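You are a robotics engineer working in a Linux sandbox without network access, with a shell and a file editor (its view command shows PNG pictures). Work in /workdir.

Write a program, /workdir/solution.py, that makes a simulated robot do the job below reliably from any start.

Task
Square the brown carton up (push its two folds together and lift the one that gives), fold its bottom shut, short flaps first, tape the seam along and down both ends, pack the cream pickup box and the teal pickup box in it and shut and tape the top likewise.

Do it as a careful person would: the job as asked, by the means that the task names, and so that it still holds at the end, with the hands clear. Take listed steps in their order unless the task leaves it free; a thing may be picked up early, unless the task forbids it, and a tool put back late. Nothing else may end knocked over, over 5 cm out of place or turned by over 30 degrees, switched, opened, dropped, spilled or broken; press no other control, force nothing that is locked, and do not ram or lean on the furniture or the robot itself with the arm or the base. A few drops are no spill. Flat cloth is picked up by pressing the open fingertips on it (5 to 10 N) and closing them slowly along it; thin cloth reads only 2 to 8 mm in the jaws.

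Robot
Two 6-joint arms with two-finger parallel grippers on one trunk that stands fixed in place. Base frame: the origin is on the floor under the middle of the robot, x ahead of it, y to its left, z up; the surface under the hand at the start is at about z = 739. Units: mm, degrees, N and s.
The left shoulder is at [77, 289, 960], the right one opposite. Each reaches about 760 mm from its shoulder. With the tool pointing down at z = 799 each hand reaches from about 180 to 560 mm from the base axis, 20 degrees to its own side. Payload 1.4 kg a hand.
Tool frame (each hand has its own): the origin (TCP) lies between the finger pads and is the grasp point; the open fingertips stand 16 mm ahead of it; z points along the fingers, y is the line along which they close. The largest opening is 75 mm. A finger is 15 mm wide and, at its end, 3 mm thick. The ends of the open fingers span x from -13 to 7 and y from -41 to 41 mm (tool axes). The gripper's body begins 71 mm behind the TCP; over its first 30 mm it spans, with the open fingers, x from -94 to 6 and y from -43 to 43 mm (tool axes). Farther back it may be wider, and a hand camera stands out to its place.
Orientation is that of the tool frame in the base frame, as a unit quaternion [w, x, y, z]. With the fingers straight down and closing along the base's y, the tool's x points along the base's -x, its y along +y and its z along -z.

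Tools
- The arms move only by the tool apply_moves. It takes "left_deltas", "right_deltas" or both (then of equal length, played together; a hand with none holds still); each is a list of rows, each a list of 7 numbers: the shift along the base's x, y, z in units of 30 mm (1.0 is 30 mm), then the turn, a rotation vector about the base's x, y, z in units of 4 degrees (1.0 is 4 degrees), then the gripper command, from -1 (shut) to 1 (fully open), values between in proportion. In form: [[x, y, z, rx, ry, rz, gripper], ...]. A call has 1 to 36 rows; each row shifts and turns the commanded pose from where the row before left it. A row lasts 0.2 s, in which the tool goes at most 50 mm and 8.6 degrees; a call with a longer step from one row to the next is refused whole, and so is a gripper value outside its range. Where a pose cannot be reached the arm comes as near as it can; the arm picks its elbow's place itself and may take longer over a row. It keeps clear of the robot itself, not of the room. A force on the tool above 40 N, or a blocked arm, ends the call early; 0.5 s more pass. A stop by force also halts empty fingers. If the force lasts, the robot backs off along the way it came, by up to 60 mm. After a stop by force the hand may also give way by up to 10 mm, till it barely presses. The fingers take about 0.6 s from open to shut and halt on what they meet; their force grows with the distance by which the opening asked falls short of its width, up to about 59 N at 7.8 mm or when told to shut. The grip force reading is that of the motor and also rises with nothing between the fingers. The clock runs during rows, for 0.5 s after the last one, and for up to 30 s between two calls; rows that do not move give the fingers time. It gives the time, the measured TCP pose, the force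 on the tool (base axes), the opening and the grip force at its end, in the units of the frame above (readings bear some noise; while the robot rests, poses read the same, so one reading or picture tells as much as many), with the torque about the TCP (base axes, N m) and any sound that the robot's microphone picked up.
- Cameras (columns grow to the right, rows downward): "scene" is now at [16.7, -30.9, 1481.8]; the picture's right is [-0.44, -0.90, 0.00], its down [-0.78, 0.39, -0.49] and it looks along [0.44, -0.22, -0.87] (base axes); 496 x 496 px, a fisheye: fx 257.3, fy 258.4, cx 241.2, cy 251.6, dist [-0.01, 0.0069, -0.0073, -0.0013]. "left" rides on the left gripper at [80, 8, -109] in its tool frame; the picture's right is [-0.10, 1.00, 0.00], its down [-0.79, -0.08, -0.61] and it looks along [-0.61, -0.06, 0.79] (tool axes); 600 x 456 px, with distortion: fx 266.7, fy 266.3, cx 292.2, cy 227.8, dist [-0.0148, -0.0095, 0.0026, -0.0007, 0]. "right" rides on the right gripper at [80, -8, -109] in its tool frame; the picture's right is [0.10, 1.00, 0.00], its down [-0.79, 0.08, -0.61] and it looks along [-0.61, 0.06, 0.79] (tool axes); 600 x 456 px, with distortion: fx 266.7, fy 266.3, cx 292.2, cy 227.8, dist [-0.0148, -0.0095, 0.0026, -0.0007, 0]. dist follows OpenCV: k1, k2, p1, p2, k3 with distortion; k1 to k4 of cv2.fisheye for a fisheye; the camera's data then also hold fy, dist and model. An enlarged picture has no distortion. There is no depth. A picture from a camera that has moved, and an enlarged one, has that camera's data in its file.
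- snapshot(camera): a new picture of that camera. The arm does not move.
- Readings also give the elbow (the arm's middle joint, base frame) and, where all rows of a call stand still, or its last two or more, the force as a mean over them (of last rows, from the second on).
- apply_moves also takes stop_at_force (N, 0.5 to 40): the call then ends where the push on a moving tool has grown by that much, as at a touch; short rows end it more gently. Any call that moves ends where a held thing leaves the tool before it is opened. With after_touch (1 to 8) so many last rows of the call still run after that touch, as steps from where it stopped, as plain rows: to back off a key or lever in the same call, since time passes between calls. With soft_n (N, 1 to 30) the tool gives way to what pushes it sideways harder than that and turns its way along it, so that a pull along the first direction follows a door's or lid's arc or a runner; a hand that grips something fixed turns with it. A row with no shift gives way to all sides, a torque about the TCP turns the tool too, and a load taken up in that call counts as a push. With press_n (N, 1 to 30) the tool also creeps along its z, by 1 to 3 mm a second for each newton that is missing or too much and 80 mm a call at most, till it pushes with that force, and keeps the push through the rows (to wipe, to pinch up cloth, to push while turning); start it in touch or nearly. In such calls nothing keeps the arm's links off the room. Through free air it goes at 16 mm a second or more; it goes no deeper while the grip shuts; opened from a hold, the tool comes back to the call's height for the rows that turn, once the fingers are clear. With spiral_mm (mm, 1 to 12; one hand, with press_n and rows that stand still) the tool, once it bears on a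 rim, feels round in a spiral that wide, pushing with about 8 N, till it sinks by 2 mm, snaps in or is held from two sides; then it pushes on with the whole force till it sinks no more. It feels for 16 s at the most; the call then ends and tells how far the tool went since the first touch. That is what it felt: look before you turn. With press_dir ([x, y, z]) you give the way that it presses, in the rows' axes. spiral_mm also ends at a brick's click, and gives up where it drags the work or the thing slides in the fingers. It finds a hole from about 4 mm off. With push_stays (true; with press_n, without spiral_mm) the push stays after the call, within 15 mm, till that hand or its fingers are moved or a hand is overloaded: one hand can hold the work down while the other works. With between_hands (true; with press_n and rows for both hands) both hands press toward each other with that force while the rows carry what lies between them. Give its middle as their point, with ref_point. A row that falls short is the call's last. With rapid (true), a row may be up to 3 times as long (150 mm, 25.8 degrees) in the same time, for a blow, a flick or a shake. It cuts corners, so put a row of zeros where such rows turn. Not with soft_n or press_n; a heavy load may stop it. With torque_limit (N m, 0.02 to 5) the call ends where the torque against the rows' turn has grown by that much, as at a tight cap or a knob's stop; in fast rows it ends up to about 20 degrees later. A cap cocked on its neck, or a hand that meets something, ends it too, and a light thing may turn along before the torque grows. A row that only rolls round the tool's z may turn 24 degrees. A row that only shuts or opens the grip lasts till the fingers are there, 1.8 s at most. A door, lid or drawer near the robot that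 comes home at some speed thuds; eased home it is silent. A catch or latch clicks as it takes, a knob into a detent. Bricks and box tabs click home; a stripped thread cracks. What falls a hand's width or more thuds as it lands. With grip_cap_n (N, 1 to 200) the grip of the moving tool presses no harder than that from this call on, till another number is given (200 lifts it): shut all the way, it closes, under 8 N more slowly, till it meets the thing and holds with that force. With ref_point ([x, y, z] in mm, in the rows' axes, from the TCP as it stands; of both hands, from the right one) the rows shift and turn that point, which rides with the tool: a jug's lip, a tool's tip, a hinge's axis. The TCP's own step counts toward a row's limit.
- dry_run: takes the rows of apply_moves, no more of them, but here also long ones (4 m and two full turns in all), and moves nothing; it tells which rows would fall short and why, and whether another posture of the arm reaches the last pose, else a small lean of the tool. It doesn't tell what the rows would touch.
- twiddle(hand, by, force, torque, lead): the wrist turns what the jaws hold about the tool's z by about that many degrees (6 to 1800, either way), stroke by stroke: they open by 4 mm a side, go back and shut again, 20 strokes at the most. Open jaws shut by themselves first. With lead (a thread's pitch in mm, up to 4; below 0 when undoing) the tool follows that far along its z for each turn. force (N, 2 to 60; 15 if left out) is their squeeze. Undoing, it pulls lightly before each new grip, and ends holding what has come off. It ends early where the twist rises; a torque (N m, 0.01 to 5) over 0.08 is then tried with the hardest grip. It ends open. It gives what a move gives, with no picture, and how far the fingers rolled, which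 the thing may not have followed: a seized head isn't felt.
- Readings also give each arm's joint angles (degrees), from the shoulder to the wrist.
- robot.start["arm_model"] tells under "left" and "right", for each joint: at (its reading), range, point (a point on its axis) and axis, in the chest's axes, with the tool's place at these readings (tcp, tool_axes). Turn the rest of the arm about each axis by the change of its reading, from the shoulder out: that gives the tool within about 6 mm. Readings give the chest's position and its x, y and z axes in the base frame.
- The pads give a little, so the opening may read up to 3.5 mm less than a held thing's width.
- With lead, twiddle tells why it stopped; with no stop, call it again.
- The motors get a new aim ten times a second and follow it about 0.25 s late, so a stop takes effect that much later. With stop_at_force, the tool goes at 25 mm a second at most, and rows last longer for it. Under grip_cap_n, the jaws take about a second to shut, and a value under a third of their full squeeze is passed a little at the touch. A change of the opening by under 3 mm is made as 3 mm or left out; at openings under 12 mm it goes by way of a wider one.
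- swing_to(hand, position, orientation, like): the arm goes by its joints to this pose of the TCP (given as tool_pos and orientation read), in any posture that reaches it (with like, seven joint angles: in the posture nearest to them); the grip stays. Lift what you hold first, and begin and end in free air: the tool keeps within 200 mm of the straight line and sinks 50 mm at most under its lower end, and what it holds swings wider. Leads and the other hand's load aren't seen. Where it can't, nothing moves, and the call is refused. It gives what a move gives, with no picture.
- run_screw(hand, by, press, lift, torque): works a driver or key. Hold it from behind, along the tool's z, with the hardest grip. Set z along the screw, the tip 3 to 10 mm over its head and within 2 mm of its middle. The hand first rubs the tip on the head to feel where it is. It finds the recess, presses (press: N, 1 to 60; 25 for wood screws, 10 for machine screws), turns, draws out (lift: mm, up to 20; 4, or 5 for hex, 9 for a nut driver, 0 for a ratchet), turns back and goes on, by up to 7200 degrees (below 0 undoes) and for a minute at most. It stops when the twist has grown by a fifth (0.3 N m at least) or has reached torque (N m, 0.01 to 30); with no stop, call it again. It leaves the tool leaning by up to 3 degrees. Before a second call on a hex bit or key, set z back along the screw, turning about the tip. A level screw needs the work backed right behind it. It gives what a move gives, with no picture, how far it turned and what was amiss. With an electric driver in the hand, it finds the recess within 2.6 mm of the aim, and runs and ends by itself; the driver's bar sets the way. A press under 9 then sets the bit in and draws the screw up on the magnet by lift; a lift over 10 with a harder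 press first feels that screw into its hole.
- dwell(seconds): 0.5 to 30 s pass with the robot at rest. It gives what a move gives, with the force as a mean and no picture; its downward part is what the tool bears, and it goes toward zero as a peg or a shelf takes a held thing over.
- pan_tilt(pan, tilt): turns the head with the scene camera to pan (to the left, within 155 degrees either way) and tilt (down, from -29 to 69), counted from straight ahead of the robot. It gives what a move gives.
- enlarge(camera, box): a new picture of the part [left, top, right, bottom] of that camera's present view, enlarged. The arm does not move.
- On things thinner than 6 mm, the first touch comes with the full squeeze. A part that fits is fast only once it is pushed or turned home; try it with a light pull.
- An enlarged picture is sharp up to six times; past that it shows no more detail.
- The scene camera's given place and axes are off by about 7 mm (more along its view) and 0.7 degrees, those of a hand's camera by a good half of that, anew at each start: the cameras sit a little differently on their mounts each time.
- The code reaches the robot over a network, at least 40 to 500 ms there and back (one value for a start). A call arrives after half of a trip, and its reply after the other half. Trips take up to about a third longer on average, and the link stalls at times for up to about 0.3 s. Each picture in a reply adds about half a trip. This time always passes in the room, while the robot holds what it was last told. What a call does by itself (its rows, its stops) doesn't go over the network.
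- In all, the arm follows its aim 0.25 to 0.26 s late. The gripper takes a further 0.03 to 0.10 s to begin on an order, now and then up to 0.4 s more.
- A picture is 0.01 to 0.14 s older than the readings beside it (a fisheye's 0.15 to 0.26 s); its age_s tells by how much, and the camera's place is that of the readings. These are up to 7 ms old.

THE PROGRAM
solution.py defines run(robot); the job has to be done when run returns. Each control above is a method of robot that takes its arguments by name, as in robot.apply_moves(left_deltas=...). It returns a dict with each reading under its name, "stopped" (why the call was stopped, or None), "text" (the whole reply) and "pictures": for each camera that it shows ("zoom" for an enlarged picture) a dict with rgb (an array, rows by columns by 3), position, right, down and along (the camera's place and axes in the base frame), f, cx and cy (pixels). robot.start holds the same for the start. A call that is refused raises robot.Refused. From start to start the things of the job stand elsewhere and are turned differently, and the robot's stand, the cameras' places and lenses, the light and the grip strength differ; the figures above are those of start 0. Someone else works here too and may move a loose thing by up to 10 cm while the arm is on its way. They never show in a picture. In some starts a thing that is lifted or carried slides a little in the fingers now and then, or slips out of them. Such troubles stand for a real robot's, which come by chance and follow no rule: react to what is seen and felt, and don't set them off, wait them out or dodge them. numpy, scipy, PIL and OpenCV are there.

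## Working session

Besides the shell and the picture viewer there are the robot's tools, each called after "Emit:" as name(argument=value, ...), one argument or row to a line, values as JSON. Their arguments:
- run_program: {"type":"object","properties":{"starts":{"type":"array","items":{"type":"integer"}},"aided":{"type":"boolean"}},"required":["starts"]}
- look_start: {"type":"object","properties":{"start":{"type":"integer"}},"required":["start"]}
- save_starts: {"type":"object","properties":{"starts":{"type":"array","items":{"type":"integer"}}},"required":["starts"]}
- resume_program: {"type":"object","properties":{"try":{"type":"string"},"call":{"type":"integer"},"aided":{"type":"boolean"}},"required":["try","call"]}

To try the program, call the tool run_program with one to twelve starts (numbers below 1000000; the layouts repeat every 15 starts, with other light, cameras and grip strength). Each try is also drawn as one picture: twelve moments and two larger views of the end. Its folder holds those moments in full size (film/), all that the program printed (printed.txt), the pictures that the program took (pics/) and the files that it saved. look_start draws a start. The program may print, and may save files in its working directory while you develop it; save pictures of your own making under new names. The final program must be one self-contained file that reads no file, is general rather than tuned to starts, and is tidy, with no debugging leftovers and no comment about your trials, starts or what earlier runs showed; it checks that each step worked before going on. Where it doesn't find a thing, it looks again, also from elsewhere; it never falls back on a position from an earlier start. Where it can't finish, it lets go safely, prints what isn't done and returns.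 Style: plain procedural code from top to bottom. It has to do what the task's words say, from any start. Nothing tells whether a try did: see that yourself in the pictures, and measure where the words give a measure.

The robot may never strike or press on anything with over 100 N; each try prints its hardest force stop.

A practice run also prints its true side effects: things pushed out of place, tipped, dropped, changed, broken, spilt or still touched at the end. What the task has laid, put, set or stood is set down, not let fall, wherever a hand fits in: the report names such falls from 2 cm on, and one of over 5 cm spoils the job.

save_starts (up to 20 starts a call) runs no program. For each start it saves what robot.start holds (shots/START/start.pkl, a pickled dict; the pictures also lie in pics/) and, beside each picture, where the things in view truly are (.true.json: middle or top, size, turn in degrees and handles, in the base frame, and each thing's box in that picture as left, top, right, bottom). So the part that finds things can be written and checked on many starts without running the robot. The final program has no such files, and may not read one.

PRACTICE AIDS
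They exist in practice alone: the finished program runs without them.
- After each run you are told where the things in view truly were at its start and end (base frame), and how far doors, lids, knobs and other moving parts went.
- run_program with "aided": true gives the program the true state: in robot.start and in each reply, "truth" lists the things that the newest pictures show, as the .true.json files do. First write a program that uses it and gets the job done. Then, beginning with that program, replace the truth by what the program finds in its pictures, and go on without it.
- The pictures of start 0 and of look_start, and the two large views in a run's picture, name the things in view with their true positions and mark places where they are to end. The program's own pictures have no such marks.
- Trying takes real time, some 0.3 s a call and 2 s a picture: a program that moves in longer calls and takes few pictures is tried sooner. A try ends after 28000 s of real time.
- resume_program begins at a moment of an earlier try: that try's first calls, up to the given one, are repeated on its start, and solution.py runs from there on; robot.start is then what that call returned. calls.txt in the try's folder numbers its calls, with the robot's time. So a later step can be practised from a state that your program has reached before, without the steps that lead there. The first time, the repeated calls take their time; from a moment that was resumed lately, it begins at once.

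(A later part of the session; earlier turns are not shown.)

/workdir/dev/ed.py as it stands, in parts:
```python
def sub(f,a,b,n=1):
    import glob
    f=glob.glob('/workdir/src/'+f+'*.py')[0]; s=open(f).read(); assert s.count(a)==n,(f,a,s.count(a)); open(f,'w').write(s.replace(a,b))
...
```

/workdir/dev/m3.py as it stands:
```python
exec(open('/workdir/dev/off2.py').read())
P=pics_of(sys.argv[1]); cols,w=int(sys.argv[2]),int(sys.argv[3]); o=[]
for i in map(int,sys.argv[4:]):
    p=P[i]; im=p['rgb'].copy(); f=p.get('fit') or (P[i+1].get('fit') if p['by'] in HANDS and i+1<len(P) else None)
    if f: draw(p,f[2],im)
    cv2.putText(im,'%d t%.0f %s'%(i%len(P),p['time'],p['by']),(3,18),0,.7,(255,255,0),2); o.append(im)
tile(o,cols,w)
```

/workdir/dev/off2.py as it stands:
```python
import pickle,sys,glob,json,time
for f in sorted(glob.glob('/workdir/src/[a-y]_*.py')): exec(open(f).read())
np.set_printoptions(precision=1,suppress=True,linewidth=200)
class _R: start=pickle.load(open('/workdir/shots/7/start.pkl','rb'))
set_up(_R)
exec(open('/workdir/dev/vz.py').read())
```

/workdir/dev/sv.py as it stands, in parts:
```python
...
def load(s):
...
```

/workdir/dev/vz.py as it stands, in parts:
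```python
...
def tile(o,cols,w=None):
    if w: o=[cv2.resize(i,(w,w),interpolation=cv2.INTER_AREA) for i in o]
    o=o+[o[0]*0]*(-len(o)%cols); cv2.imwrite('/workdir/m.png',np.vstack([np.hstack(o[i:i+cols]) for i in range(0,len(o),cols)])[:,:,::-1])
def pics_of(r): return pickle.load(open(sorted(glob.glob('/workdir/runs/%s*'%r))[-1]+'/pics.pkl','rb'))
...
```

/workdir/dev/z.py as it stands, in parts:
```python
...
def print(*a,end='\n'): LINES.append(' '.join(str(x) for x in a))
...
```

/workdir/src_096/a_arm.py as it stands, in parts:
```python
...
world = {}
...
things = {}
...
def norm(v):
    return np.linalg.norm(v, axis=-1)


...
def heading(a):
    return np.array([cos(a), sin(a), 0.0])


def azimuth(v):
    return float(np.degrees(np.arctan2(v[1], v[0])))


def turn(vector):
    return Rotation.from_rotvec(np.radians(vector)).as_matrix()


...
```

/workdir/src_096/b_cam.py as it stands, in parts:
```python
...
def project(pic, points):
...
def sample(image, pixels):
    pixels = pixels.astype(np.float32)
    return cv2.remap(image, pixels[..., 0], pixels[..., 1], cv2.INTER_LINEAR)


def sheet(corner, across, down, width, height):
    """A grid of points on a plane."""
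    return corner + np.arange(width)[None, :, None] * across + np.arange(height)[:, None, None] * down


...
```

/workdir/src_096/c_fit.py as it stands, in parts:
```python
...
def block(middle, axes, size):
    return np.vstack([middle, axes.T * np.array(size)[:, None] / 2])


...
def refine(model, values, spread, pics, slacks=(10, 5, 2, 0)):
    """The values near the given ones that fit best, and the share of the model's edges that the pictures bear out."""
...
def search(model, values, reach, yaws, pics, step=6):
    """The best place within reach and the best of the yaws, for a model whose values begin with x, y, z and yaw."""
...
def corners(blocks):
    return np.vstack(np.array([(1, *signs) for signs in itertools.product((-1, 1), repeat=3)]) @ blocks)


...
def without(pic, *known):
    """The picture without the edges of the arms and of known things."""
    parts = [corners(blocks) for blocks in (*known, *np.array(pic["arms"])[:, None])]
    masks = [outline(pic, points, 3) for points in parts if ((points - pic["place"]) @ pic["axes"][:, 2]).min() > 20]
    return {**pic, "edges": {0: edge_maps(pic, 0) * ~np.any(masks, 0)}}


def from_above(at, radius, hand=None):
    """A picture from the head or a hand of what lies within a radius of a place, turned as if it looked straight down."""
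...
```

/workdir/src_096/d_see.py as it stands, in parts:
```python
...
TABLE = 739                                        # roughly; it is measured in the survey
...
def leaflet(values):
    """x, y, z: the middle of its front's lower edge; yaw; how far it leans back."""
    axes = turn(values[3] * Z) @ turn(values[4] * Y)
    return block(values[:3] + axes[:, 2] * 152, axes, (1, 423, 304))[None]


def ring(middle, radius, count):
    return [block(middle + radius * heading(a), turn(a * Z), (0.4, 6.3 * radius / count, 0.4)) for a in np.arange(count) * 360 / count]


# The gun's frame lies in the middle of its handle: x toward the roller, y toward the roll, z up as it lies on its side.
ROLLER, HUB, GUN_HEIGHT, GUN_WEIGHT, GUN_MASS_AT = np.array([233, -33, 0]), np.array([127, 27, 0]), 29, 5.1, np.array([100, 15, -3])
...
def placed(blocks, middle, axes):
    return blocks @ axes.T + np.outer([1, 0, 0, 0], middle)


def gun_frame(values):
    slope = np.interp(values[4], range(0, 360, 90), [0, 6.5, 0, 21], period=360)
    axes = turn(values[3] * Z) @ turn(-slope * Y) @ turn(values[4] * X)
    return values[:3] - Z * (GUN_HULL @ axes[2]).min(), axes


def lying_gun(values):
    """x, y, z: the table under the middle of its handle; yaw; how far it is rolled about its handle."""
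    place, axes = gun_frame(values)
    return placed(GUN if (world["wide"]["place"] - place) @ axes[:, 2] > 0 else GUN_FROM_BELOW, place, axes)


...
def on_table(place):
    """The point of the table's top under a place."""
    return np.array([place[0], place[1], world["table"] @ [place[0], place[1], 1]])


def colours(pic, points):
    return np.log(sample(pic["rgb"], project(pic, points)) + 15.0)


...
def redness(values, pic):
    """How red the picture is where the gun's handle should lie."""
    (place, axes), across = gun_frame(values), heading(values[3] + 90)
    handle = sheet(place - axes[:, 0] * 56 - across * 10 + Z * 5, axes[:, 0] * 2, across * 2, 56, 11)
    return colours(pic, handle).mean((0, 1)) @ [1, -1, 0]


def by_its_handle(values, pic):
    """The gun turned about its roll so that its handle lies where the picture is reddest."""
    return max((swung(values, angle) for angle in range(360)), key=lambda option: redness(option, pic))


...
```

View /workdir/m.png

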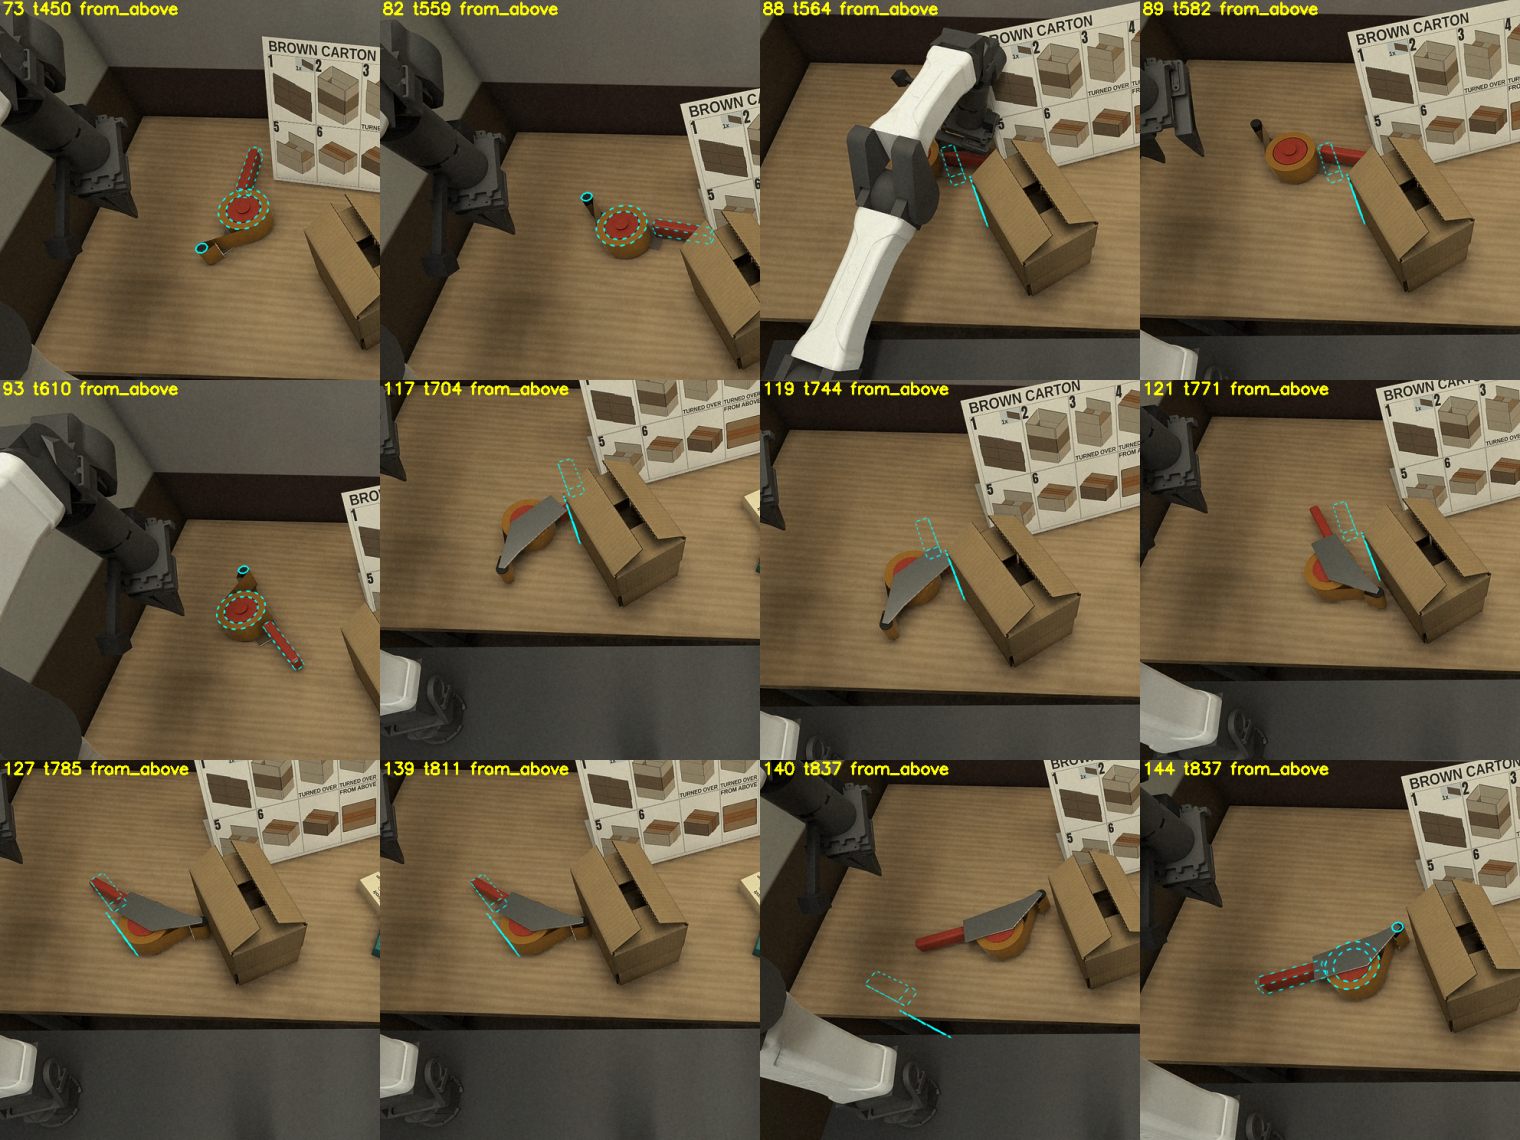

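```bash
cd /workdir/dev; cat ../src/h_tape.py; cat > _e.py <<'E'
exec(open('/workdir/dev/off2.py').read())
P=pics_of('096_start29'); L=pickle.load(open('../runs/096_start29/log2.pkl','rb')); world.update(L[-1][2])
o=[]
for i,z in ((144,-29),(150,-25)):
    p=P[i]; v=p['fit'][1]; pl,ax=gun_frame(v); print(v)
    im=sample(p['rgb'],project(p,sheet(pl+ax@[-80,100,z],ax[:,0]/3,-ax[:,1]/3,1080,540))).copy()
    im=np.clip(im*1.6,0,255).astype(np.uint8)
    for x in range(-60,280,20):
        for y in range(-60,100,20): cv2.circle(im,((x+80)*3,(100-y)*3),1 if (x%100 or y) else 3,(0,255,255),-1)
    o.append(im)
tile(o[:1],1)
E
python3 _e.py
```

```text
# ---------------------------------------------------------------- taping

# Stretches of the gun's roller. A step is: along the seam, above it, the handle's lean, the push along the seam, the push downward.
UP_THE_NEAR_END = [(-134, -56, 0), (-115, -56, 0, 2), (-115, -56, 0, 7.5)], [(-115, -40, 0, 8)], [(-115, -26, 0, 8)]
OVER_THE_EDGE = [(-115, -15, 0, 2.5), (-116, -5, 0, 1), (-110, 22, 0), (-82, 20, 0)], [(-82, 12, 0, 0, 3)]
ONTO_THE_SEAM = [(-80, 12, 0, 0, 9)], [(-55, 11, 5, 0, 9)]
ALONG_THE_SEAM = [(0, 11, 20, 0, 9)], [(60, 10, 34, 0, 8)], [(62, 14, 35)]
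OFF_THE_SEAM = [(62, 10, 35, 0, 8), (80, 10, 39, 0, 8)], [(95, 10, 42, 0, 7), (104, 12, 45), (128, 10, 48)]
DOWN_THE_FAR_END = [(126, -30, 50), (114, -32, 50, -2), (114, -32, 50, -6.5)], [(114, -64, 50, -6.5)]
CUTTING_OFF = [(114, -68, 46, -3), (120, -70, 33, -3), (140, -66, 33), (155, 50, 30)]


def seam_middle(values):
    return values[:3] + Z * (LONG_HINGE + BOARD)


def on_seam(values, along_by, past, up, push=0):
    """The right fingers with their slanted backs across the seam and their tips past it."""
    along, across = carton_axes(values)
    spot = seam_middle(values) + along * along_by + across * past + Z * up
    return aim(spot, frame(leaning(heading(116 + min(0, past) / 8), 39)[:, 2], Z), 0, -Z * push, HEEL)


def hold_shut():
    """Presses both long flaps flat with the right hand, and leaves it there."""
    values = things["carton"]
    fly(right=on_seam(values, 10, -30, 80))
    check_carton(standing_carton)
    move(right=on_seam(values, 10, 42, 70))
    move(right=[on_seam(values, 10, *step) for step in ((42, 45, 2), (34, 30, 6), (26, 15, 9), (22, 2, 12), (22, 0, 17))], speed=30)
    if see_flaps([93, 93, 88, 85], ())[2:].min() < 72:
        raise Disturbed("the long flaps did not go down")


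def in_hand(values):
    """The gun's place and axes in the tool frame, for its shift and its turn between the fingers."""
    p, axes = gun_grasp(np.array([0, 0, -GUN_HEIGHT, 0, 0]))[:2]
    held = turn(values[3] * Y) @ axes.T
    return values[:3] - held @ p, held


def roller_in_hand():
    place, axes = in_hand(things["held gun"])
    return place + axes @ ROLLER


def held_gun(values):
    return placed(placed(GUN, *in_hand(values)), *where("left"))


def rolling(values, along_by, up, lean, forth=0, down=0, aside=0):
    """The gun's roller at a place counted from the seam's middle. At the near end the handle leans away from the right arm."""
    along, across = carton_axes(values)
    sway = np.interp(along_by, [-110, -85], [7, 0])
    axes = turn(lean * across - sway * along) @ np.column_stack([-Z, -along, across]) @ in_hand(things["held gun"])[1].T
    return aim(seam_middle(values) + along * along_by + Z * up + across * aside, axes, 0, along * forth - Z * down, roller_in_hand())


def see_gun(spread=(6, 2, 0, 4)):
    """Measures how the gun sits in the fingers; once it is lifted, it can slide along its handle and turn."""
    if gap("left") < 12:
        after_stop("(left hand) found that the gun has left the tool", False)
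    pics = [hand_corrected(look_from("left"), arms["left"])]
    starts = [things["held gun"] + [creep, 0, 0, 0] for creep in (0, 15, 30)]
    things["held gun"], _ = max((refine(held_gun, start, spread, pics) for start in starts), key=lambda fit: fit[1])
    arms["left"]["load"] = gun_load(*in_hand(things["held gun"]))


def take_gun():
    take("gun")
    things["held gun"] = np.zeros(4)
    see_gun((4, 2, 4, 0))
    move(left=shifted("left", Z * 170), speed=80)
    fly(left=rolling(things["carton"], 20, 10, 15, aside=200))


def put_gun_down():
    goal = things["gun"]
    fly(left=raised(gun_grasp(goal), 170))
    see_gun()
    place, axes = in_hand(things["held gun"])
    let_go("left", aim(goal[:3] + Z * GUN_HEIGHT, turn(goal[3] * Z) @ axes.T, at=place))


def run_roller(stretches, steer):
    """Takes the roller along stretches, shifted by `steer`, which grows by how far the pressed roller strays.

    Returns how often tape was heard to come off the roll.
    """
    rips = 0
    for steps in stretches:
        path = [rolling(things["carton"], *step) for step in steps]
        move(left=[(p + steer, *rest) for p, *rest in path], speed=40)
        p, axes, _, push = path[-1]
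        miss = p + axes @ roller_in_hand() - where("left", roller_in_hand())
        if norm(miss) > 28:
            raise Disturbed("the roller has run off its way")
        if norm(push[:3]) > 5:
            steer += 0.7 * np.clip(miss - unit(push[:3]) * (miss @ unit(push[:3])), -12, 12) * [1, 1, 0]
        rips += str(world["reply"].get("heard")).count("rip")
    return rips


def roll_on_wall(stretches, steer):
    """Rolls over an end wall, and again if no tape was heard to come off."""
    along_by, up, lean, _ = stretches[-1][-1]
    if not run_roller(stretches, steer):
        run_roller([[(1.12 * along_by, up, lean)], *stretches], steer - heading(things["carton"][3]) * along_by / 8)


def lay_tape():
    """Rolls one strip up the near end, along the seam and down the far end, while the right hand steadies the carton."""
    values, along, steer = things["carton"], heading(things["carton"][3]), np.zeros(3)
    move(left=[rolling(values, -40, 45, 12, aside=130), rolling(values, -105, 35, 5, aside=45), rolling(values, -132, 20, 0, aside=20)])
    see_gun()
    roll_on_wall(UP_THE_NEAR_END, steer)
    for up in (-22, -18, -14, -10):
        if where("left", roller_in_hand())[2] < seam_middle(values)[2] - 20:
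            run_roller([[(-115, up, 0, 8)]], steer)
    values[:3] += along * max(0, (where("left", roller_in_hand()) - values[:3]) @ along + 113)
    run_roller(OVER_THE_EDGE + ONTO_THE_SEAM, steer)
    move(right=[on_seam(values, 10, 22, 15), on_seam(values, 0, -120, 30)], speed=80)
    run_roller(ALONG_THE_SEAM, steer)
    see_gun()
    move(right=[on_seam(values, -45, 22, 30), on_seam(values, -45, 22, 0), on_seam(values, -45, 22, 0, 17)], speed=80)
    run_roller(OFF_THE_SEAM, steer)
    roll_on_wall(DOWN_THE_FAR_END, steer - along * (steer @ along))
    move(left=[rolling(values, *step) for step in CUTTING_OFF], speed=40)
    move(right=[on_seam(values, -45, 22, 0), on_seam(values, -45, 22, 60)], speed=80)


def tape_tint(pic, spots):
    """How much more orange than the card both halves of the strip are, at spots of its middle line."""
    across, pic = carton_axes(things["carton"])[1], {**pic, "rgb": cv2.blur(np.float32(pic["rgb"]), (3, 3))}
    shades = colours(pic, np.array(spots)[:, None] + np.outer(np.r_[-54:-36:2, -17:-8, 9:18, 38:56:2], across)) @ [1, 0, -1]
    right_card, right, left, left_card = np.median(shades.reshape(-1, 4, 9), 2).T
    return np.minimum(right - right_card, left - left_card)


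def seam_taped():
    """Looks at the seam and the near end from the head, and at the far end from the left hand."""
    see_flaps([93, 93, 90, 90], ())
    values = things["carton"]
    middle, along = seam_middle(values), heading(values[3])
    near, far = ([middle + side * along * (LENGTH / 2 + BOARD) - Z * down for down in (18, 36, 46)] for side in (-1, 1))
    if tape_tint(look(middle, 150), near + [middle + along * by for by in range(-90, 91, 15)]).min() < 0.05:
        return False
    fly(left=aim(middle + along * 160, leaning(-Y, 54), 0))
    found = tape_tint(hand_corrected(look_from("left"), arms["left"]), far).min() > 0.05
    park("left")
    return found


def tape_seam():
    hold_shut()
    take_gun()
    lay_tape()
    park("right")
    put_gun_down()


def shut_and_tape():
    """Folds the long flaps down over the short ones and tapes them."""
    fold_long_flaps()
    for _ in range(6):
        make_room(["gun"])
        turn_carton(*FOR_TAPING)
        attempt(tape_seam)
        went_down = things["carton"][7:9].min() >= 72
        if went_down and seam_taped():
            things["carton"][7:9] = 90
            world["taped ends"] += 1
            return
        see_flaps(things["carton"][5:9], (7, 8))
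        if not went_down:
            fold_long_flaps()
    raise Failed("the seam could not be taped")


[385.2 378.5 720.7 -71.9 180. ]
[385.6 378.9 720.7 -72.1 180. ]
```

View /workdir/m.png

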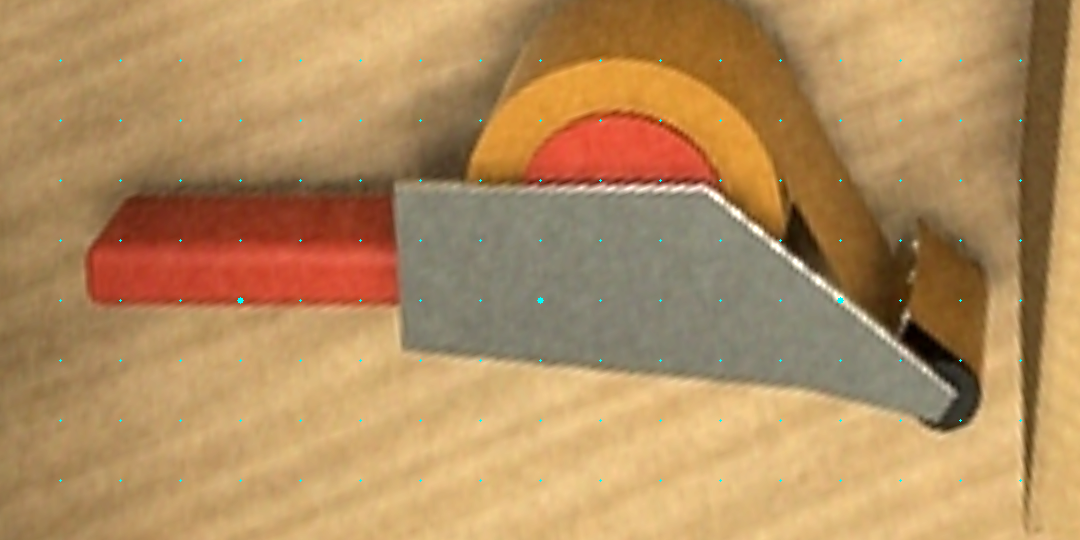

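```bash
cd /workdir/dev; cat ed.py; cat ../src/b_cam.py | sed -n 1,75p; grep -n "GUN\b\|GUN_HULL\|GUN_FROM" ../src/*.py | cut -c1-140; grep -l "roll_gun" ../runs/*/lines.txt
```

```text
def sub(f,a,b,n=1):
    import glob
    f=glob.glob('/workdir/src/'+f+'*.py')[0]; s=open(f).read(); assert s.count(a)==n,(f,a,s.count(a)); open(f,'w').write(s.replace(a,b))
def redef(f,name,new):
    import glob,re
    f=glob.glob('/workdir/src/'+f+'*.py')[0]; s=open(f).read(); m=re.search(r'^def %s\(.*?\n\n\n'%name,s,re.S|re.M); assert m,name
    open(f,'w').write(s[:m.start()]+(new.strip('\n')+'\n\n\n' if new else '')+s[m.end():])
# ---------------------------------------------------------------- cameras

def picture(reply):
    """The one picture of a reply, with its camera as given."""
    given = next(iter(reply["pictures"].values()))
    u, _, v = np.linalg.svd(np.column_stack([given["right"], given["down"], given["along"]]))
    return {"rgb": np.ascontiguousarray(given["rgb"]), "place": np.array(given["position"], float), "axes": u @ v,
            "focal": np.array([given["f"], given.get("fy", given["f"])]), "middle": np.array([given["cx"], given["cy"]]),
            "model": given.get("model"), "dist": given.get("dist"), "arms": arm_blocks()}


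def project(pic, points):
    local = (points - pic["place"]) @ pic["axes"]
    x, y, z = local[..., 0], local[..., 1], local[..., 2]
    if pic["model"] == "fisheye":
        r = np.hypot(x, y) + 1e-9
        angle = np.arctan2(r, z)
        scale = angle * np.polyval([*pic["dist"][::-1], 1], angle ** 2) / r
        x, y = x * scale, y * scale
    else:
        x, y = x / np.maximum(z, 1e-3), y / np.maximum(z, 1e-3)
        if pic["model"] == "radial":
            k1, k2, p1, p2, k3 = pic["dist"]
            r2 = np.minimum(x * x + y * y, 3)
            scale = np.polyval([k3, k2, k1, 1], r2)
            x, y = x * scale + 2 * p1 * x * y + p2 * (r2 + 2 * x * x), y * scale + p1 * (r2 + 2 * y * y) + 2 * p2 * x * y
    return np.stack([x, y], -1) * pic["focal"] + pic["middle"]


def sample(image, pixels):
    pixels = pixels.astype(np.float32)
    return cv2.remap(image, pixels[..., 0], pixels[..., 1], cv2.INTER_LINEAR)


def sheet(corner, across, down, width, height):
    """A grid of points on a plane."""
    return corner + np.arange(width)[None, :, None] * across + np.arange(height)[:, None, None] * down


def head_corrected(pic, error):
    return {**pic, "place": pic["place"] + error[:3], "axes": turn(error[3:]) @ pic["axes"]}


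def hand_corrected(pic, arm):
    """A hand's picture with its camera put where it truly was."""
    hand, q = pic["hand"], pic["joints"]
    (p0, axes0), (p1, axes1) = forward(hand, q)[:2], forward(hand, q + arm["offset"] + pic["flex"])[:2]
    return {**pic, "place": p1 + arm["stand"] + axes1 @ (axes0.T @ (pic["place"] - p0) + arm["mount"][:3]),
            "axes": axes1 @ turn(arm["mount"][3:]) @ axes0.T @ pic["axes"]}


def look(at, radius):
    """An enlarged picture from the head of what lies within a radius of a place."""
    wide = world["wide"]
    half = np.degrees(np.arctan(radius / norm(at - wide["place"]))) * np.radians(wide["focal"][0])
    middle = np.clip(project(wide, np.array(at, float)), half, wide["rgb"].shape[0] - half - 1)
    box = np.r_[middle - half, middle + half].astype(int).tolist()
    return head_corrected(picture(world["robot"].enlarge(camera="scene", box=box)), world["head error"])


def look_from(hand):
    """A picture from a hand, with its camera as read."""
    q = inverse(hand, *reading(hand))[0]
    bent = flex(torques(hand, q, NO_PUSH)[0] - strain(hand)) - [0.16 * arms[hand]["lag"][0] / STICTION[0], 0, 0, 0, 0, 0]
    return {**picture(world["robot"].snapshot(camera=hand)), "hand": hand, "joints": q, "flex": bent}


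# ---------------------------------------------------------------- calibration

def features(pic, plane):
    """Upright SIFT features of a picture laid on a plane: their places on it, their pixels and their descriptors."""
    pixels = project(pic, sheet(*plane))
    grey = cv2.cvtColor(pic["rgb"], cv2.COLOR_RGB2GRAY)
    free = np.full(grey.shape, 255, np.uint8)
    if "hand" in pic:
../src/d_see.py:58:GUN = np.array([block([1.5, 0, 0], np.eye(3), (129, 22, 30)), *ring(HUB + 25 * Z, 37, 12), *ring(HUB + 25 * Z, 53.5, 16),
../src/d_see.py:60:GUN_FROM_BELOW = GUN * [1, 1, -GUN_HEIGHT / 25]
../src/d_see.py:61:GUN_HULL = corners(np.r_[GUN, GUN_FROM_BELOW])
../src/d_see.py:71:    return values[:3] - Z * (GUN_HULL @ axes[2]).min(), axes
../src/d_see.py:77:    return placed(GUN if (world["wide"]["place"] - place) @ axes[:, 2] > 0 else GUN_FROM_BELOW, place, axes)
../src/h_tape.py:48:    return placed(placed(GUN, *in_hand(values)), *where("left"))
../runs/086_start14/lines.txt
../runs/088_start14/lines.txt
../runs/089_start14/lines.txt
```

```bash
cd /workdir/dev; for r in 086 088 089; do echo $r; cut -c1-110 ../runs/${r}_start14/lines.txt | grep -v reach | tail -22; done
```

```text
086
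t918 #22 lying_gun 397 597 726 -41 90 0.42 
t918 #24 lying_gun 360 450 726 12 0 0.60 
t918 #25 lying_gun 310 76 726 22 90 0.55 
t918 #26 lying_gun 357 458 726 32 180 0.54 
t918 #27 lying_gun 569 178 726 -159 270 0.54 
rolled [360. 450. 726.  12.   0.] {'centre': [454.0, 483.0, 759.0], 'yaw': 13.0, 'tilt': 0, 'foot_top_z': [730
> t918 roll_gun 
t930 #29 lying_gun 360 450 726 13 0 0.60 
t947 #30 lying_gun 336 392 726 56 90 0.38 
t947 #32 lying_gun 365 462 726 26 0 0.63 
t947 #33 lying_gun 310 76 726 22 90 0.54 
t947 #34 lying_gun 357 474 726 44 180 0.50 
t947 #35 lying_gun 572 179 726 -159 270 0.55 
rolled [365. 462. 726.  26.   0.] {'centre': [447.0, 514.0, 759.0], 'yaw': 26.0, 'tilt': 0, 'foot_top_z': [730
> t947 roll_gun 
t959 #37 lying_gun 365 461 725 26 0 0.56 
t976 #38 lying_gun 237 420 725 30 90 0.32 
t976 #40 lying_gun 371 477 725 40 0 0.64 
t976 #41 lying_gun 311 76 725 22 90 0.53 
t976 #42 lying_gun 359 488 725 56 180 0.48 
t976 #43 lying_gun 571 179 725 -159 270 0.55 
rolled [371. 477. 725.  40.   0.] {'centre': [437.0, 544.0, 759.0], 'yaw': 40.0, 'tilt': 0, 'foot_top_z': [730
088
> t870 roll_gun 
t871 #0 lying_gun 329 414 726 -10 0 0.59 
  !! t882 stopped in row 6 (left hand): the force on the tool passed its limit at 50 N (the readings are from 
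!!! back_out t882 an arm stopped in row 6 (left hand): the force on the tool p
  !! t885 stopped in row 12 (left hand): the arm was blocked; the commanded pose is now the measured one
!!! back_out t885 an arm stopped in row 12 (left hand): the arm was blocked; t
  !! t887 stopped in row 6 (left hand): the arm was blocked; the commanded pose is now the measured one
FAILED an arm stopped in row 6 (left hand): the arm was blocked; the commanded pose is now the measured one
089
> t870 roll_gun 
t871 #0 lying_gun 329 414 727 -10 0 0.60 
  !! t880 stopped in row 12 (left hand): the held thing left the tool; the commanded pose is now the measured 
!!! back_out t880 an arm stopped in row 12 (left hand): the held thing left th
t886 #1 lying_gun 338 457 727 -14 0 0.61 
t886 #3 lying_gun 307 75 727 22 90 0.54 
t886 #4 lying_gun 338 462 727 8 180 0.52 
t886 #5 lying_gun 214 13 727 93 270 0.32 
A 6 [338. 457. 727. -14.   0.] {'centre': [440.0, 451.0, 759.0], 'yaw': -14.0, 'tilt': 0, 'foot_top_z': [730.0
> t886 carry gun
t898 #7 lying_gun 338 457 726 -14 0 0.56 
t911 #8 lying_gun 366 534 728 -32 0 0.57 
t914 #9 lying_gun 365 534 728 -33 0 0.58 
B 10 [365. 534. 728. -33.   0.] {'centre': [461.0, 498.0, 759.0], 'yaw': -33.0, 'tilt': 0, 'foot_top_z': [730.
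```

```bash
cd /workdir/dev; cat > _e.py <<'E'
from ed import *
sub('d','''GUN = np.array([block([1.5, 0, 0], np.eye(3), (129, 22, 30)), *ring(HUB + 25 * Z, 37, 12), *ring(HUB + 25 * Z, 53.5, 16),
                *ring(ROLLER + 24 * Z, 11, 8)])
GUN_FROM_BELOW = GUN * [1, 1, -GUN_HEIGHT / 25]
GUN_HULL = corners(np.r_[GUN, GUN_FROM_BELOW])
''','''HANDLE = block([1.5, 0, 0], np.eye(3), (129, 22, 30))
PLATE = bars(np.array([[x, y, -GUN_HEIGHT] for x, y in ((53, 39), (157, 39), (239, -31), (232, -40), (183, -28), (53, -16), (53, 39))]))
RIM, LOWER_RIM = ring(HUB + 25 * Z, 53.5, 16), ring(HUB - 25 * Z, 53.5, 16)
GUN = {0: np.array([HANDLE, *RIM, *ring(HUB + 25 * Z, 37, 12), *ring(ROLLER + 24 * Z, 11, 8)]),    # what shows at each roll about x
       90: np.array([HANDLE, *RIM[:9], *LOWER_RIM[:9], *PLATE[:2]]),
       180: np.array([HANDLE, *PLATE, *LOWER_RIM[1:8]]),
       270: np.array([HANDLE, *PLATE[3:], *RIM[8:]])}
GUN_HULL = corners(np.vstack(list(GUN.values())))
''')
sub('d','''# The gun's frame lies''','''def bars(points):
    return [block((a + b) / 2, turn(azimuth(b - a) * Z), (norm(b - a), 0.4, 0.4)) for a, b in zip(points, points[1:])]


# The gun's frame lies''')
sub('d','''    place, axes = gun_frame(values)
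    return placed(GUN if (world["wide"]["place"] - place) @ axes[:, 2] > 0 else GUN_FROM_BELOW, place, axes)
''','''    return placed(GUN[values[4]], *gun_frame(values))
''')
sub('h','placed(GUN, *in_hand','placed(GUN[0], *in_hand')
E
python3 _e.py; cat > g1.py <<'E'
exec(open('/workdir/dev/off2.py').read())
for r in sys.argv[1:]:
  P=pics_of(r); L=pickle.load(open('../runs/%s/log2.pkl'%r,'rb')); world.update(L[-1][2]); things.update(L[-1][4]); seen=set()
  for i,p in enumerate(P[:-2]):
    if 'fit' in p or p['by']!='from_above' or not all(P[i+k].get('fit',[0])[0]=='lying_gun' for k in (-1,1,2)): continue
    th=min(L,key=lambda l:abs(l[0]-p['time']))[4]; c=th['carton']
    g=(p['truth'] or {}).get('tape gun') or [v for k,v in p['truth'].items() if 'gun' in k or 'disp' in k][0]
    if (tuple(g['centre'])) in seen: continue
    seen.add(tuple(g['centre']))
    look=lambda at,radius: p
    m=on_table([400,300]); pic=from_above(m,440); cm=(standing_carton if len(c)>5 else lying_carton)(c)
    w=without(pic,leaflet(things['leaflet']),cm); print(r,i,g['centre'],g['yaw'],g['tilt'],end=' | ')
    for roll in (0,90,180,270):
        v=search(lying_gun,np.r_[m,0,roll],330,range(-180,180,6),[w],7)
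        if roll==0: v=by_its_handle(v,pic)
        v,s=refine(lying_gun,v,[5,5,0,3,0],[pic]); print(v[[0,1,3]].astype(int),'%.2f %.2f'%(s,redness(v,pic)),end=' ')
    print(); p.pop('edges',0)
E
time python3 g1.py 096_start29 086_start14 089_start14
```

```text
Traceback (most recent call last):
  File "/workdir/dev/g1.py", line 6, in <module>
    th=min(L,key=lambda l:abs(l[0]-p['time']))[4]; c=th['carton']
                                                     ~~^^^^^^^^^^
KeyError: 'carton'

real	0m0.929s
user	0m0.623s
sys	0m0.209s
```

```bash
cd /workdir/dev; sed -i "s/th=min(L,key/th=min([l for l in L if 'carton' in l[4]],key/" g1.py; time python3 g1.py 096_start29 086_start14 089_start14
```

```text
096_start29 9 [469.0, 512.0, 759.0] -22.0 0 | [365 533 -22] 0.56 0.75 [181 -17 -97] 0.29 0.10 [227 -28 -90] 0.38 0.18 [228 -26 -97] 0.40 0.18 
096_start29 72 [613.0, 326.0, 759.0] 175.0 0 | [691 336 174] 0.52 0.82 [212 168  85] 0.30 0.17 [462 404 -26] 0.30 0.20 [206  25 -98] 0.29 0.17 
096_start29 84 [581.0, 275.0, 759.0] 79.0 0 | [ 289  620 -169] 0.13 0.18 [643 258  37] 0.23 0.09 [206 499 173] 0.20 0.15 [184 306 100] 0.38 0.09 
096_start29 92 [550.0, 383.0, 759.0] 39.0 0 | [477 314  39] 0.58 0.78 [ 611  424 -145] 0.24 0.63 [ 688  445 -155] 0.30 0.24 [422 306  29] 0.29 0.19 
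096_start29 113 [468.0, 221.0, 758.0] 135.0 176 | [477 133  97] 0.22 0.21 [212 159  85] 0.30 0.17 [507 146 133] 0.40 0.21 [ 208  -24 -101] 0.28 0.17 
096_start29 123 [430.0, 268.0, 758.0] -122.0 176 | [ 473  347 -140] 0.25 0.54 [212  67  86] 0.29 0.17 [ 479  344 -119] 0.47 0.68 [ 468  336 -128] 0.35 0.69 
096_start29 141 [409.0, 282.0, 758.0] -74.0 176 | [373 375 -90] 0.24 0.65 [215 189  86] 0.29 0.17 [386 378 -72] 0.48 0.74 [381 378 -90] 0.29 0.81 
086_start14 15 [451.0, 450.0, 759.0] 1.0 0 | [351 434   0] 0.56 1.03 [549 380 153] 0.30 0.17 [198 207  78] 0.26 0.13 [240 521 -99] 0.41 0.15 
086_start14 23 [454.0, 483.0, 759.0] 13.0 0 | [360 448  12] 0.59 1.01 [569 459 170] 0.27 0.33 [197 209  78] 0.25 0.12 [240 518 -99] 0.41 0.15 
086_start14 31 [447.0, 514.0, 759.0] 26.0 0 | [365 460  26] 0.63 0.99 [242 354  32] 0.25 0.14 [197 203  78] 0.25 0.12 [ 441  480 -141] 0.37 0.51 
086_start14 39 [437.0, 544.0, 759.0] 40.0 0 | [370 475  39] 0.62 0.98 [ 530  578 -151] 0.29 0.45 [ 500  554 -152] 0.28 0.43 [ 431  505 -132] 0.39 0.49 
089_start14 2 [440.0, 451.0, 759.0] -14.0 0 | [338 459 -14] 0.58 0.99 [535 346 136] 0.32 0.19 [489 585 -85] 0.30 0.15 [240 518 -99] 0.41 0.15 
real	1m15.570s
user	2m16.521s
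sys	0m0.632s
```

```bash
cd /workdir/dev; cat sv.py | head -30; cat > g2.py <<'E'
exec(open('/workdir/dev/off2.py').read())
def slits(option,pic):
    along, across = heading(option[3]), heading(option[3] + 90)
    sl = [sheet(option[:3] + along * 30 + across * side * 52 + Z * 10, along, across * side, 21, 55) for side in (-1, 1)]
    return [np.median(profile)-profile.min() for profile in (colours(pic, slit).mean((0, 2)) for slit in sl)]
for d in sorted(sum([glob.glob('../runs/%s*'%r) for r in sys.argv[1:]],[])):
  r=d[8:]
  try: P=pics_of(r)
  except Exception: continue
  L=pickle.load(open('../runs/%s/log2.pkl'%r,'rb')); world.update(L[-1][2]); things.update(L[-1][4])
  p=P[1]; g=p['truth'] and p['truth']['brown carton']
  look=lambda at,radius: p
  pic = without(from_above([420, 60, TABLE], 400), leaflet(things['leaflet'])); print(r,g and (g['centre'],g['yaw']),end=' ')
  F=[]
  for first in range(-180,180,60):
    v=search(lying_carton, np.array([400, 100, TABLE, 0, 2]), 240, range(first,first+60,4), [pic], 8)
    v,s=refine(lying_carton, v, [6, 6, 6, 3, 0], [pic]); F.append((s*min(slits(v,pic)),s,min(slits(v,pic)),v[:4].astype(int)))
  print(*['%.2f %.2f %s'%f[1:] for f in sorted(F,key=lambda f:-f[0])[:2]],sep=' | ')
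E
time python3 g2.py 096 094
```

```text
exec(open('off2.py').read())
def look(at,radius):
    w=W['wide']; d=np.array(at,float)-w['place']; f=248*norm(d)/radius; R=frame(d,-Y)
    G=sheet(w['place']+R@[-248,-248,f],R[:,0],R[:,1],496,496); im=sample(w['rgb'],project(w,G))
    for p in V[:2]:
        u=project(p,G); m=((u>1)&(u<494)).all(2); im[m]=sample(p['rgb'],u)[m]
    return dict(rgb=im,place=w['place'],axes=R,focal=np.array([f,f]),middle=np.array([248,248]),model=None,arms=[])
def load(s):
    global V,A,W,TR
    V,A,W,TR,t0=pickle.load(open(sorted(glob.glob('/workdir/runs/*_start%d/cal.pkl'%s))[-1],'rb'))[:5]; world.update(W); things.clear(); arms.update(A)
    if 'arms' not in V[0]:
        global where,gap
        w0,g0=where,gap; gap=lambda h:0
        for i,p in enumerate(V):
            if i<2: p['arms']=[]; continue
            def where(h):
                q=V[i//2*2+HANDS.index(h)]; a,b=forward(h,q['joints']+A[h]['offset']+q['flex'])[:2]; return a+A[h]['stand'],b
            p['arms']=arm_blocks()
        where,gap=w0,g0Traceback (most recent call last):
  File "/workdir/dev/g2.py", line 11, in <module>
    p=P[1]; g=p['truth'] and p['truth']['brown carton']
                             ~~~~~~~~~~^^^^^^^^^^^^^^^^
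KeyError: 'brown carton'

real	0m0.898s
user	0m0.670s
sys	0m0.121s
```

```bash
cd /workdir/dev; sed -i "s/p=P\[1\]; g=p\['truth'\] and p\['truth'\]\['brown carton'\]/p=P[3]; g=p['truth'] and p['truth'].get('brown carton')/" g2.py; time python3 g2.py 096 094
```

```text
094_start15 ([300.0, 132.0, 740.0], -74.0) 0.33 0.43 [291 134 743 -73] | 0.26 0.04 [242  34 748 106]
094_start16 None 0.26 0.06 [303 -78 742 -90] | 0.27 0.06 [ 451  -79  736 -182]
094_start17 ([443.0, 168.0, 743.0], -96.0) 0.38 0.50 [432 167 743 -96] | 0.21 0.05 [ 413 -105  745 -178]
094_start18 None 0.33 0.74 [ 486  123  736 -138] | 0.33 0.01 [332  83 734  40]
094_start19 ([405.0, 186.0, 746.0], -88.0) 0.34 0.48 [405 189 737 -88] | 0.28 0.05 [312 244 737  90]
094_start20 ([472.0, 170.0, 743.0], -86.0) 0.38 0.46 [460 166 746 -86] | 0.20 0.05 [533 310 739 182]
094_start22 ([338.0, 150.0, 740.0], -77.0) 0.39 0.43 [326 150 741 -76] | 0.35 0.01 [287  -2 740 103]
094_start24 ([497.0, 155.0, 738.0], -93.0) 0.36 0.57 [491 150 735 -92] | 0.22 0.30 [334 160 736  -3]
096_start25 None 0.37 0.76 [ 465  237  736 -109] | 0.18 0.05 [ 610  -68  731 -174]
096_start26 ([410.0, 293.0, 745.0], -88.0) 0.45 0.64 [401 293 744 -88] | 0.25 0.07 [312  94 756   1]
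096_start27 ([443.0, 45.0, 736.0], -7.0) 0.33 0.91 [444  45 718  -6] | 0.21 0.07 [ 521  197  740 -182]
096_start28 ([457.0, 133.0, 735.0], -88.0) 0.36 0.46 [443 134 737 -88] | 0.20 0.21 [272 132 757   0]
096_start29 ([355.0, 183.0, 732.0], -104.0) 0.37 0.57 [ 341  185  731 -104] | 0.33 0.02 [299  51 749  75]
096_start34 ([405.0, 186.0, 746.0], -88.0) 0.31 0.46 [400 189 739 -87] | 0.27 0.07 [308 245 735  90]
096_start36 ([410.0, 173.0, 750.0], -76.0) 0.36 0.44 [402 170 745 -76] | 0.35 0.01 [239 204 743  93]
096_start38 ([405.0, 64.0, 741.0], -67.0) 0.36 0.56 [395  71 736 -66] | 0.35 0.57 [397  70 731 -66]
real	1m5.568s
user	1m51.122s
sys	0m1.160s
```

```bash
cd /workdir/dev; head -1 ../runs/094_start16/lines.txt | cut -c1-150; python3 - <<'E'
exec(open('/workdir/dev/off2.py').read())
P=pics_of('094_start16'); print([(p['by'],round(p['time'])) for p in P[:8]])
E
python3 m3.py 094_start16 2 400 3 7
```

```text
[636 -30 741  -5] [454  -7 741 177] [341 390 741 -39] [ 480 -303  741   63] [ 240 -259  741  -70] [ -1.4   0.2 742. ] 410.0 (array([435.4, 541.8, 740.
[('calibrate', 4), ('calibrate', 4), ('from_above', 54), ('from_above', 54), ('from_above', 54), ('from_above', 54), ('survey', 54), ('from_above', 54)]
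```

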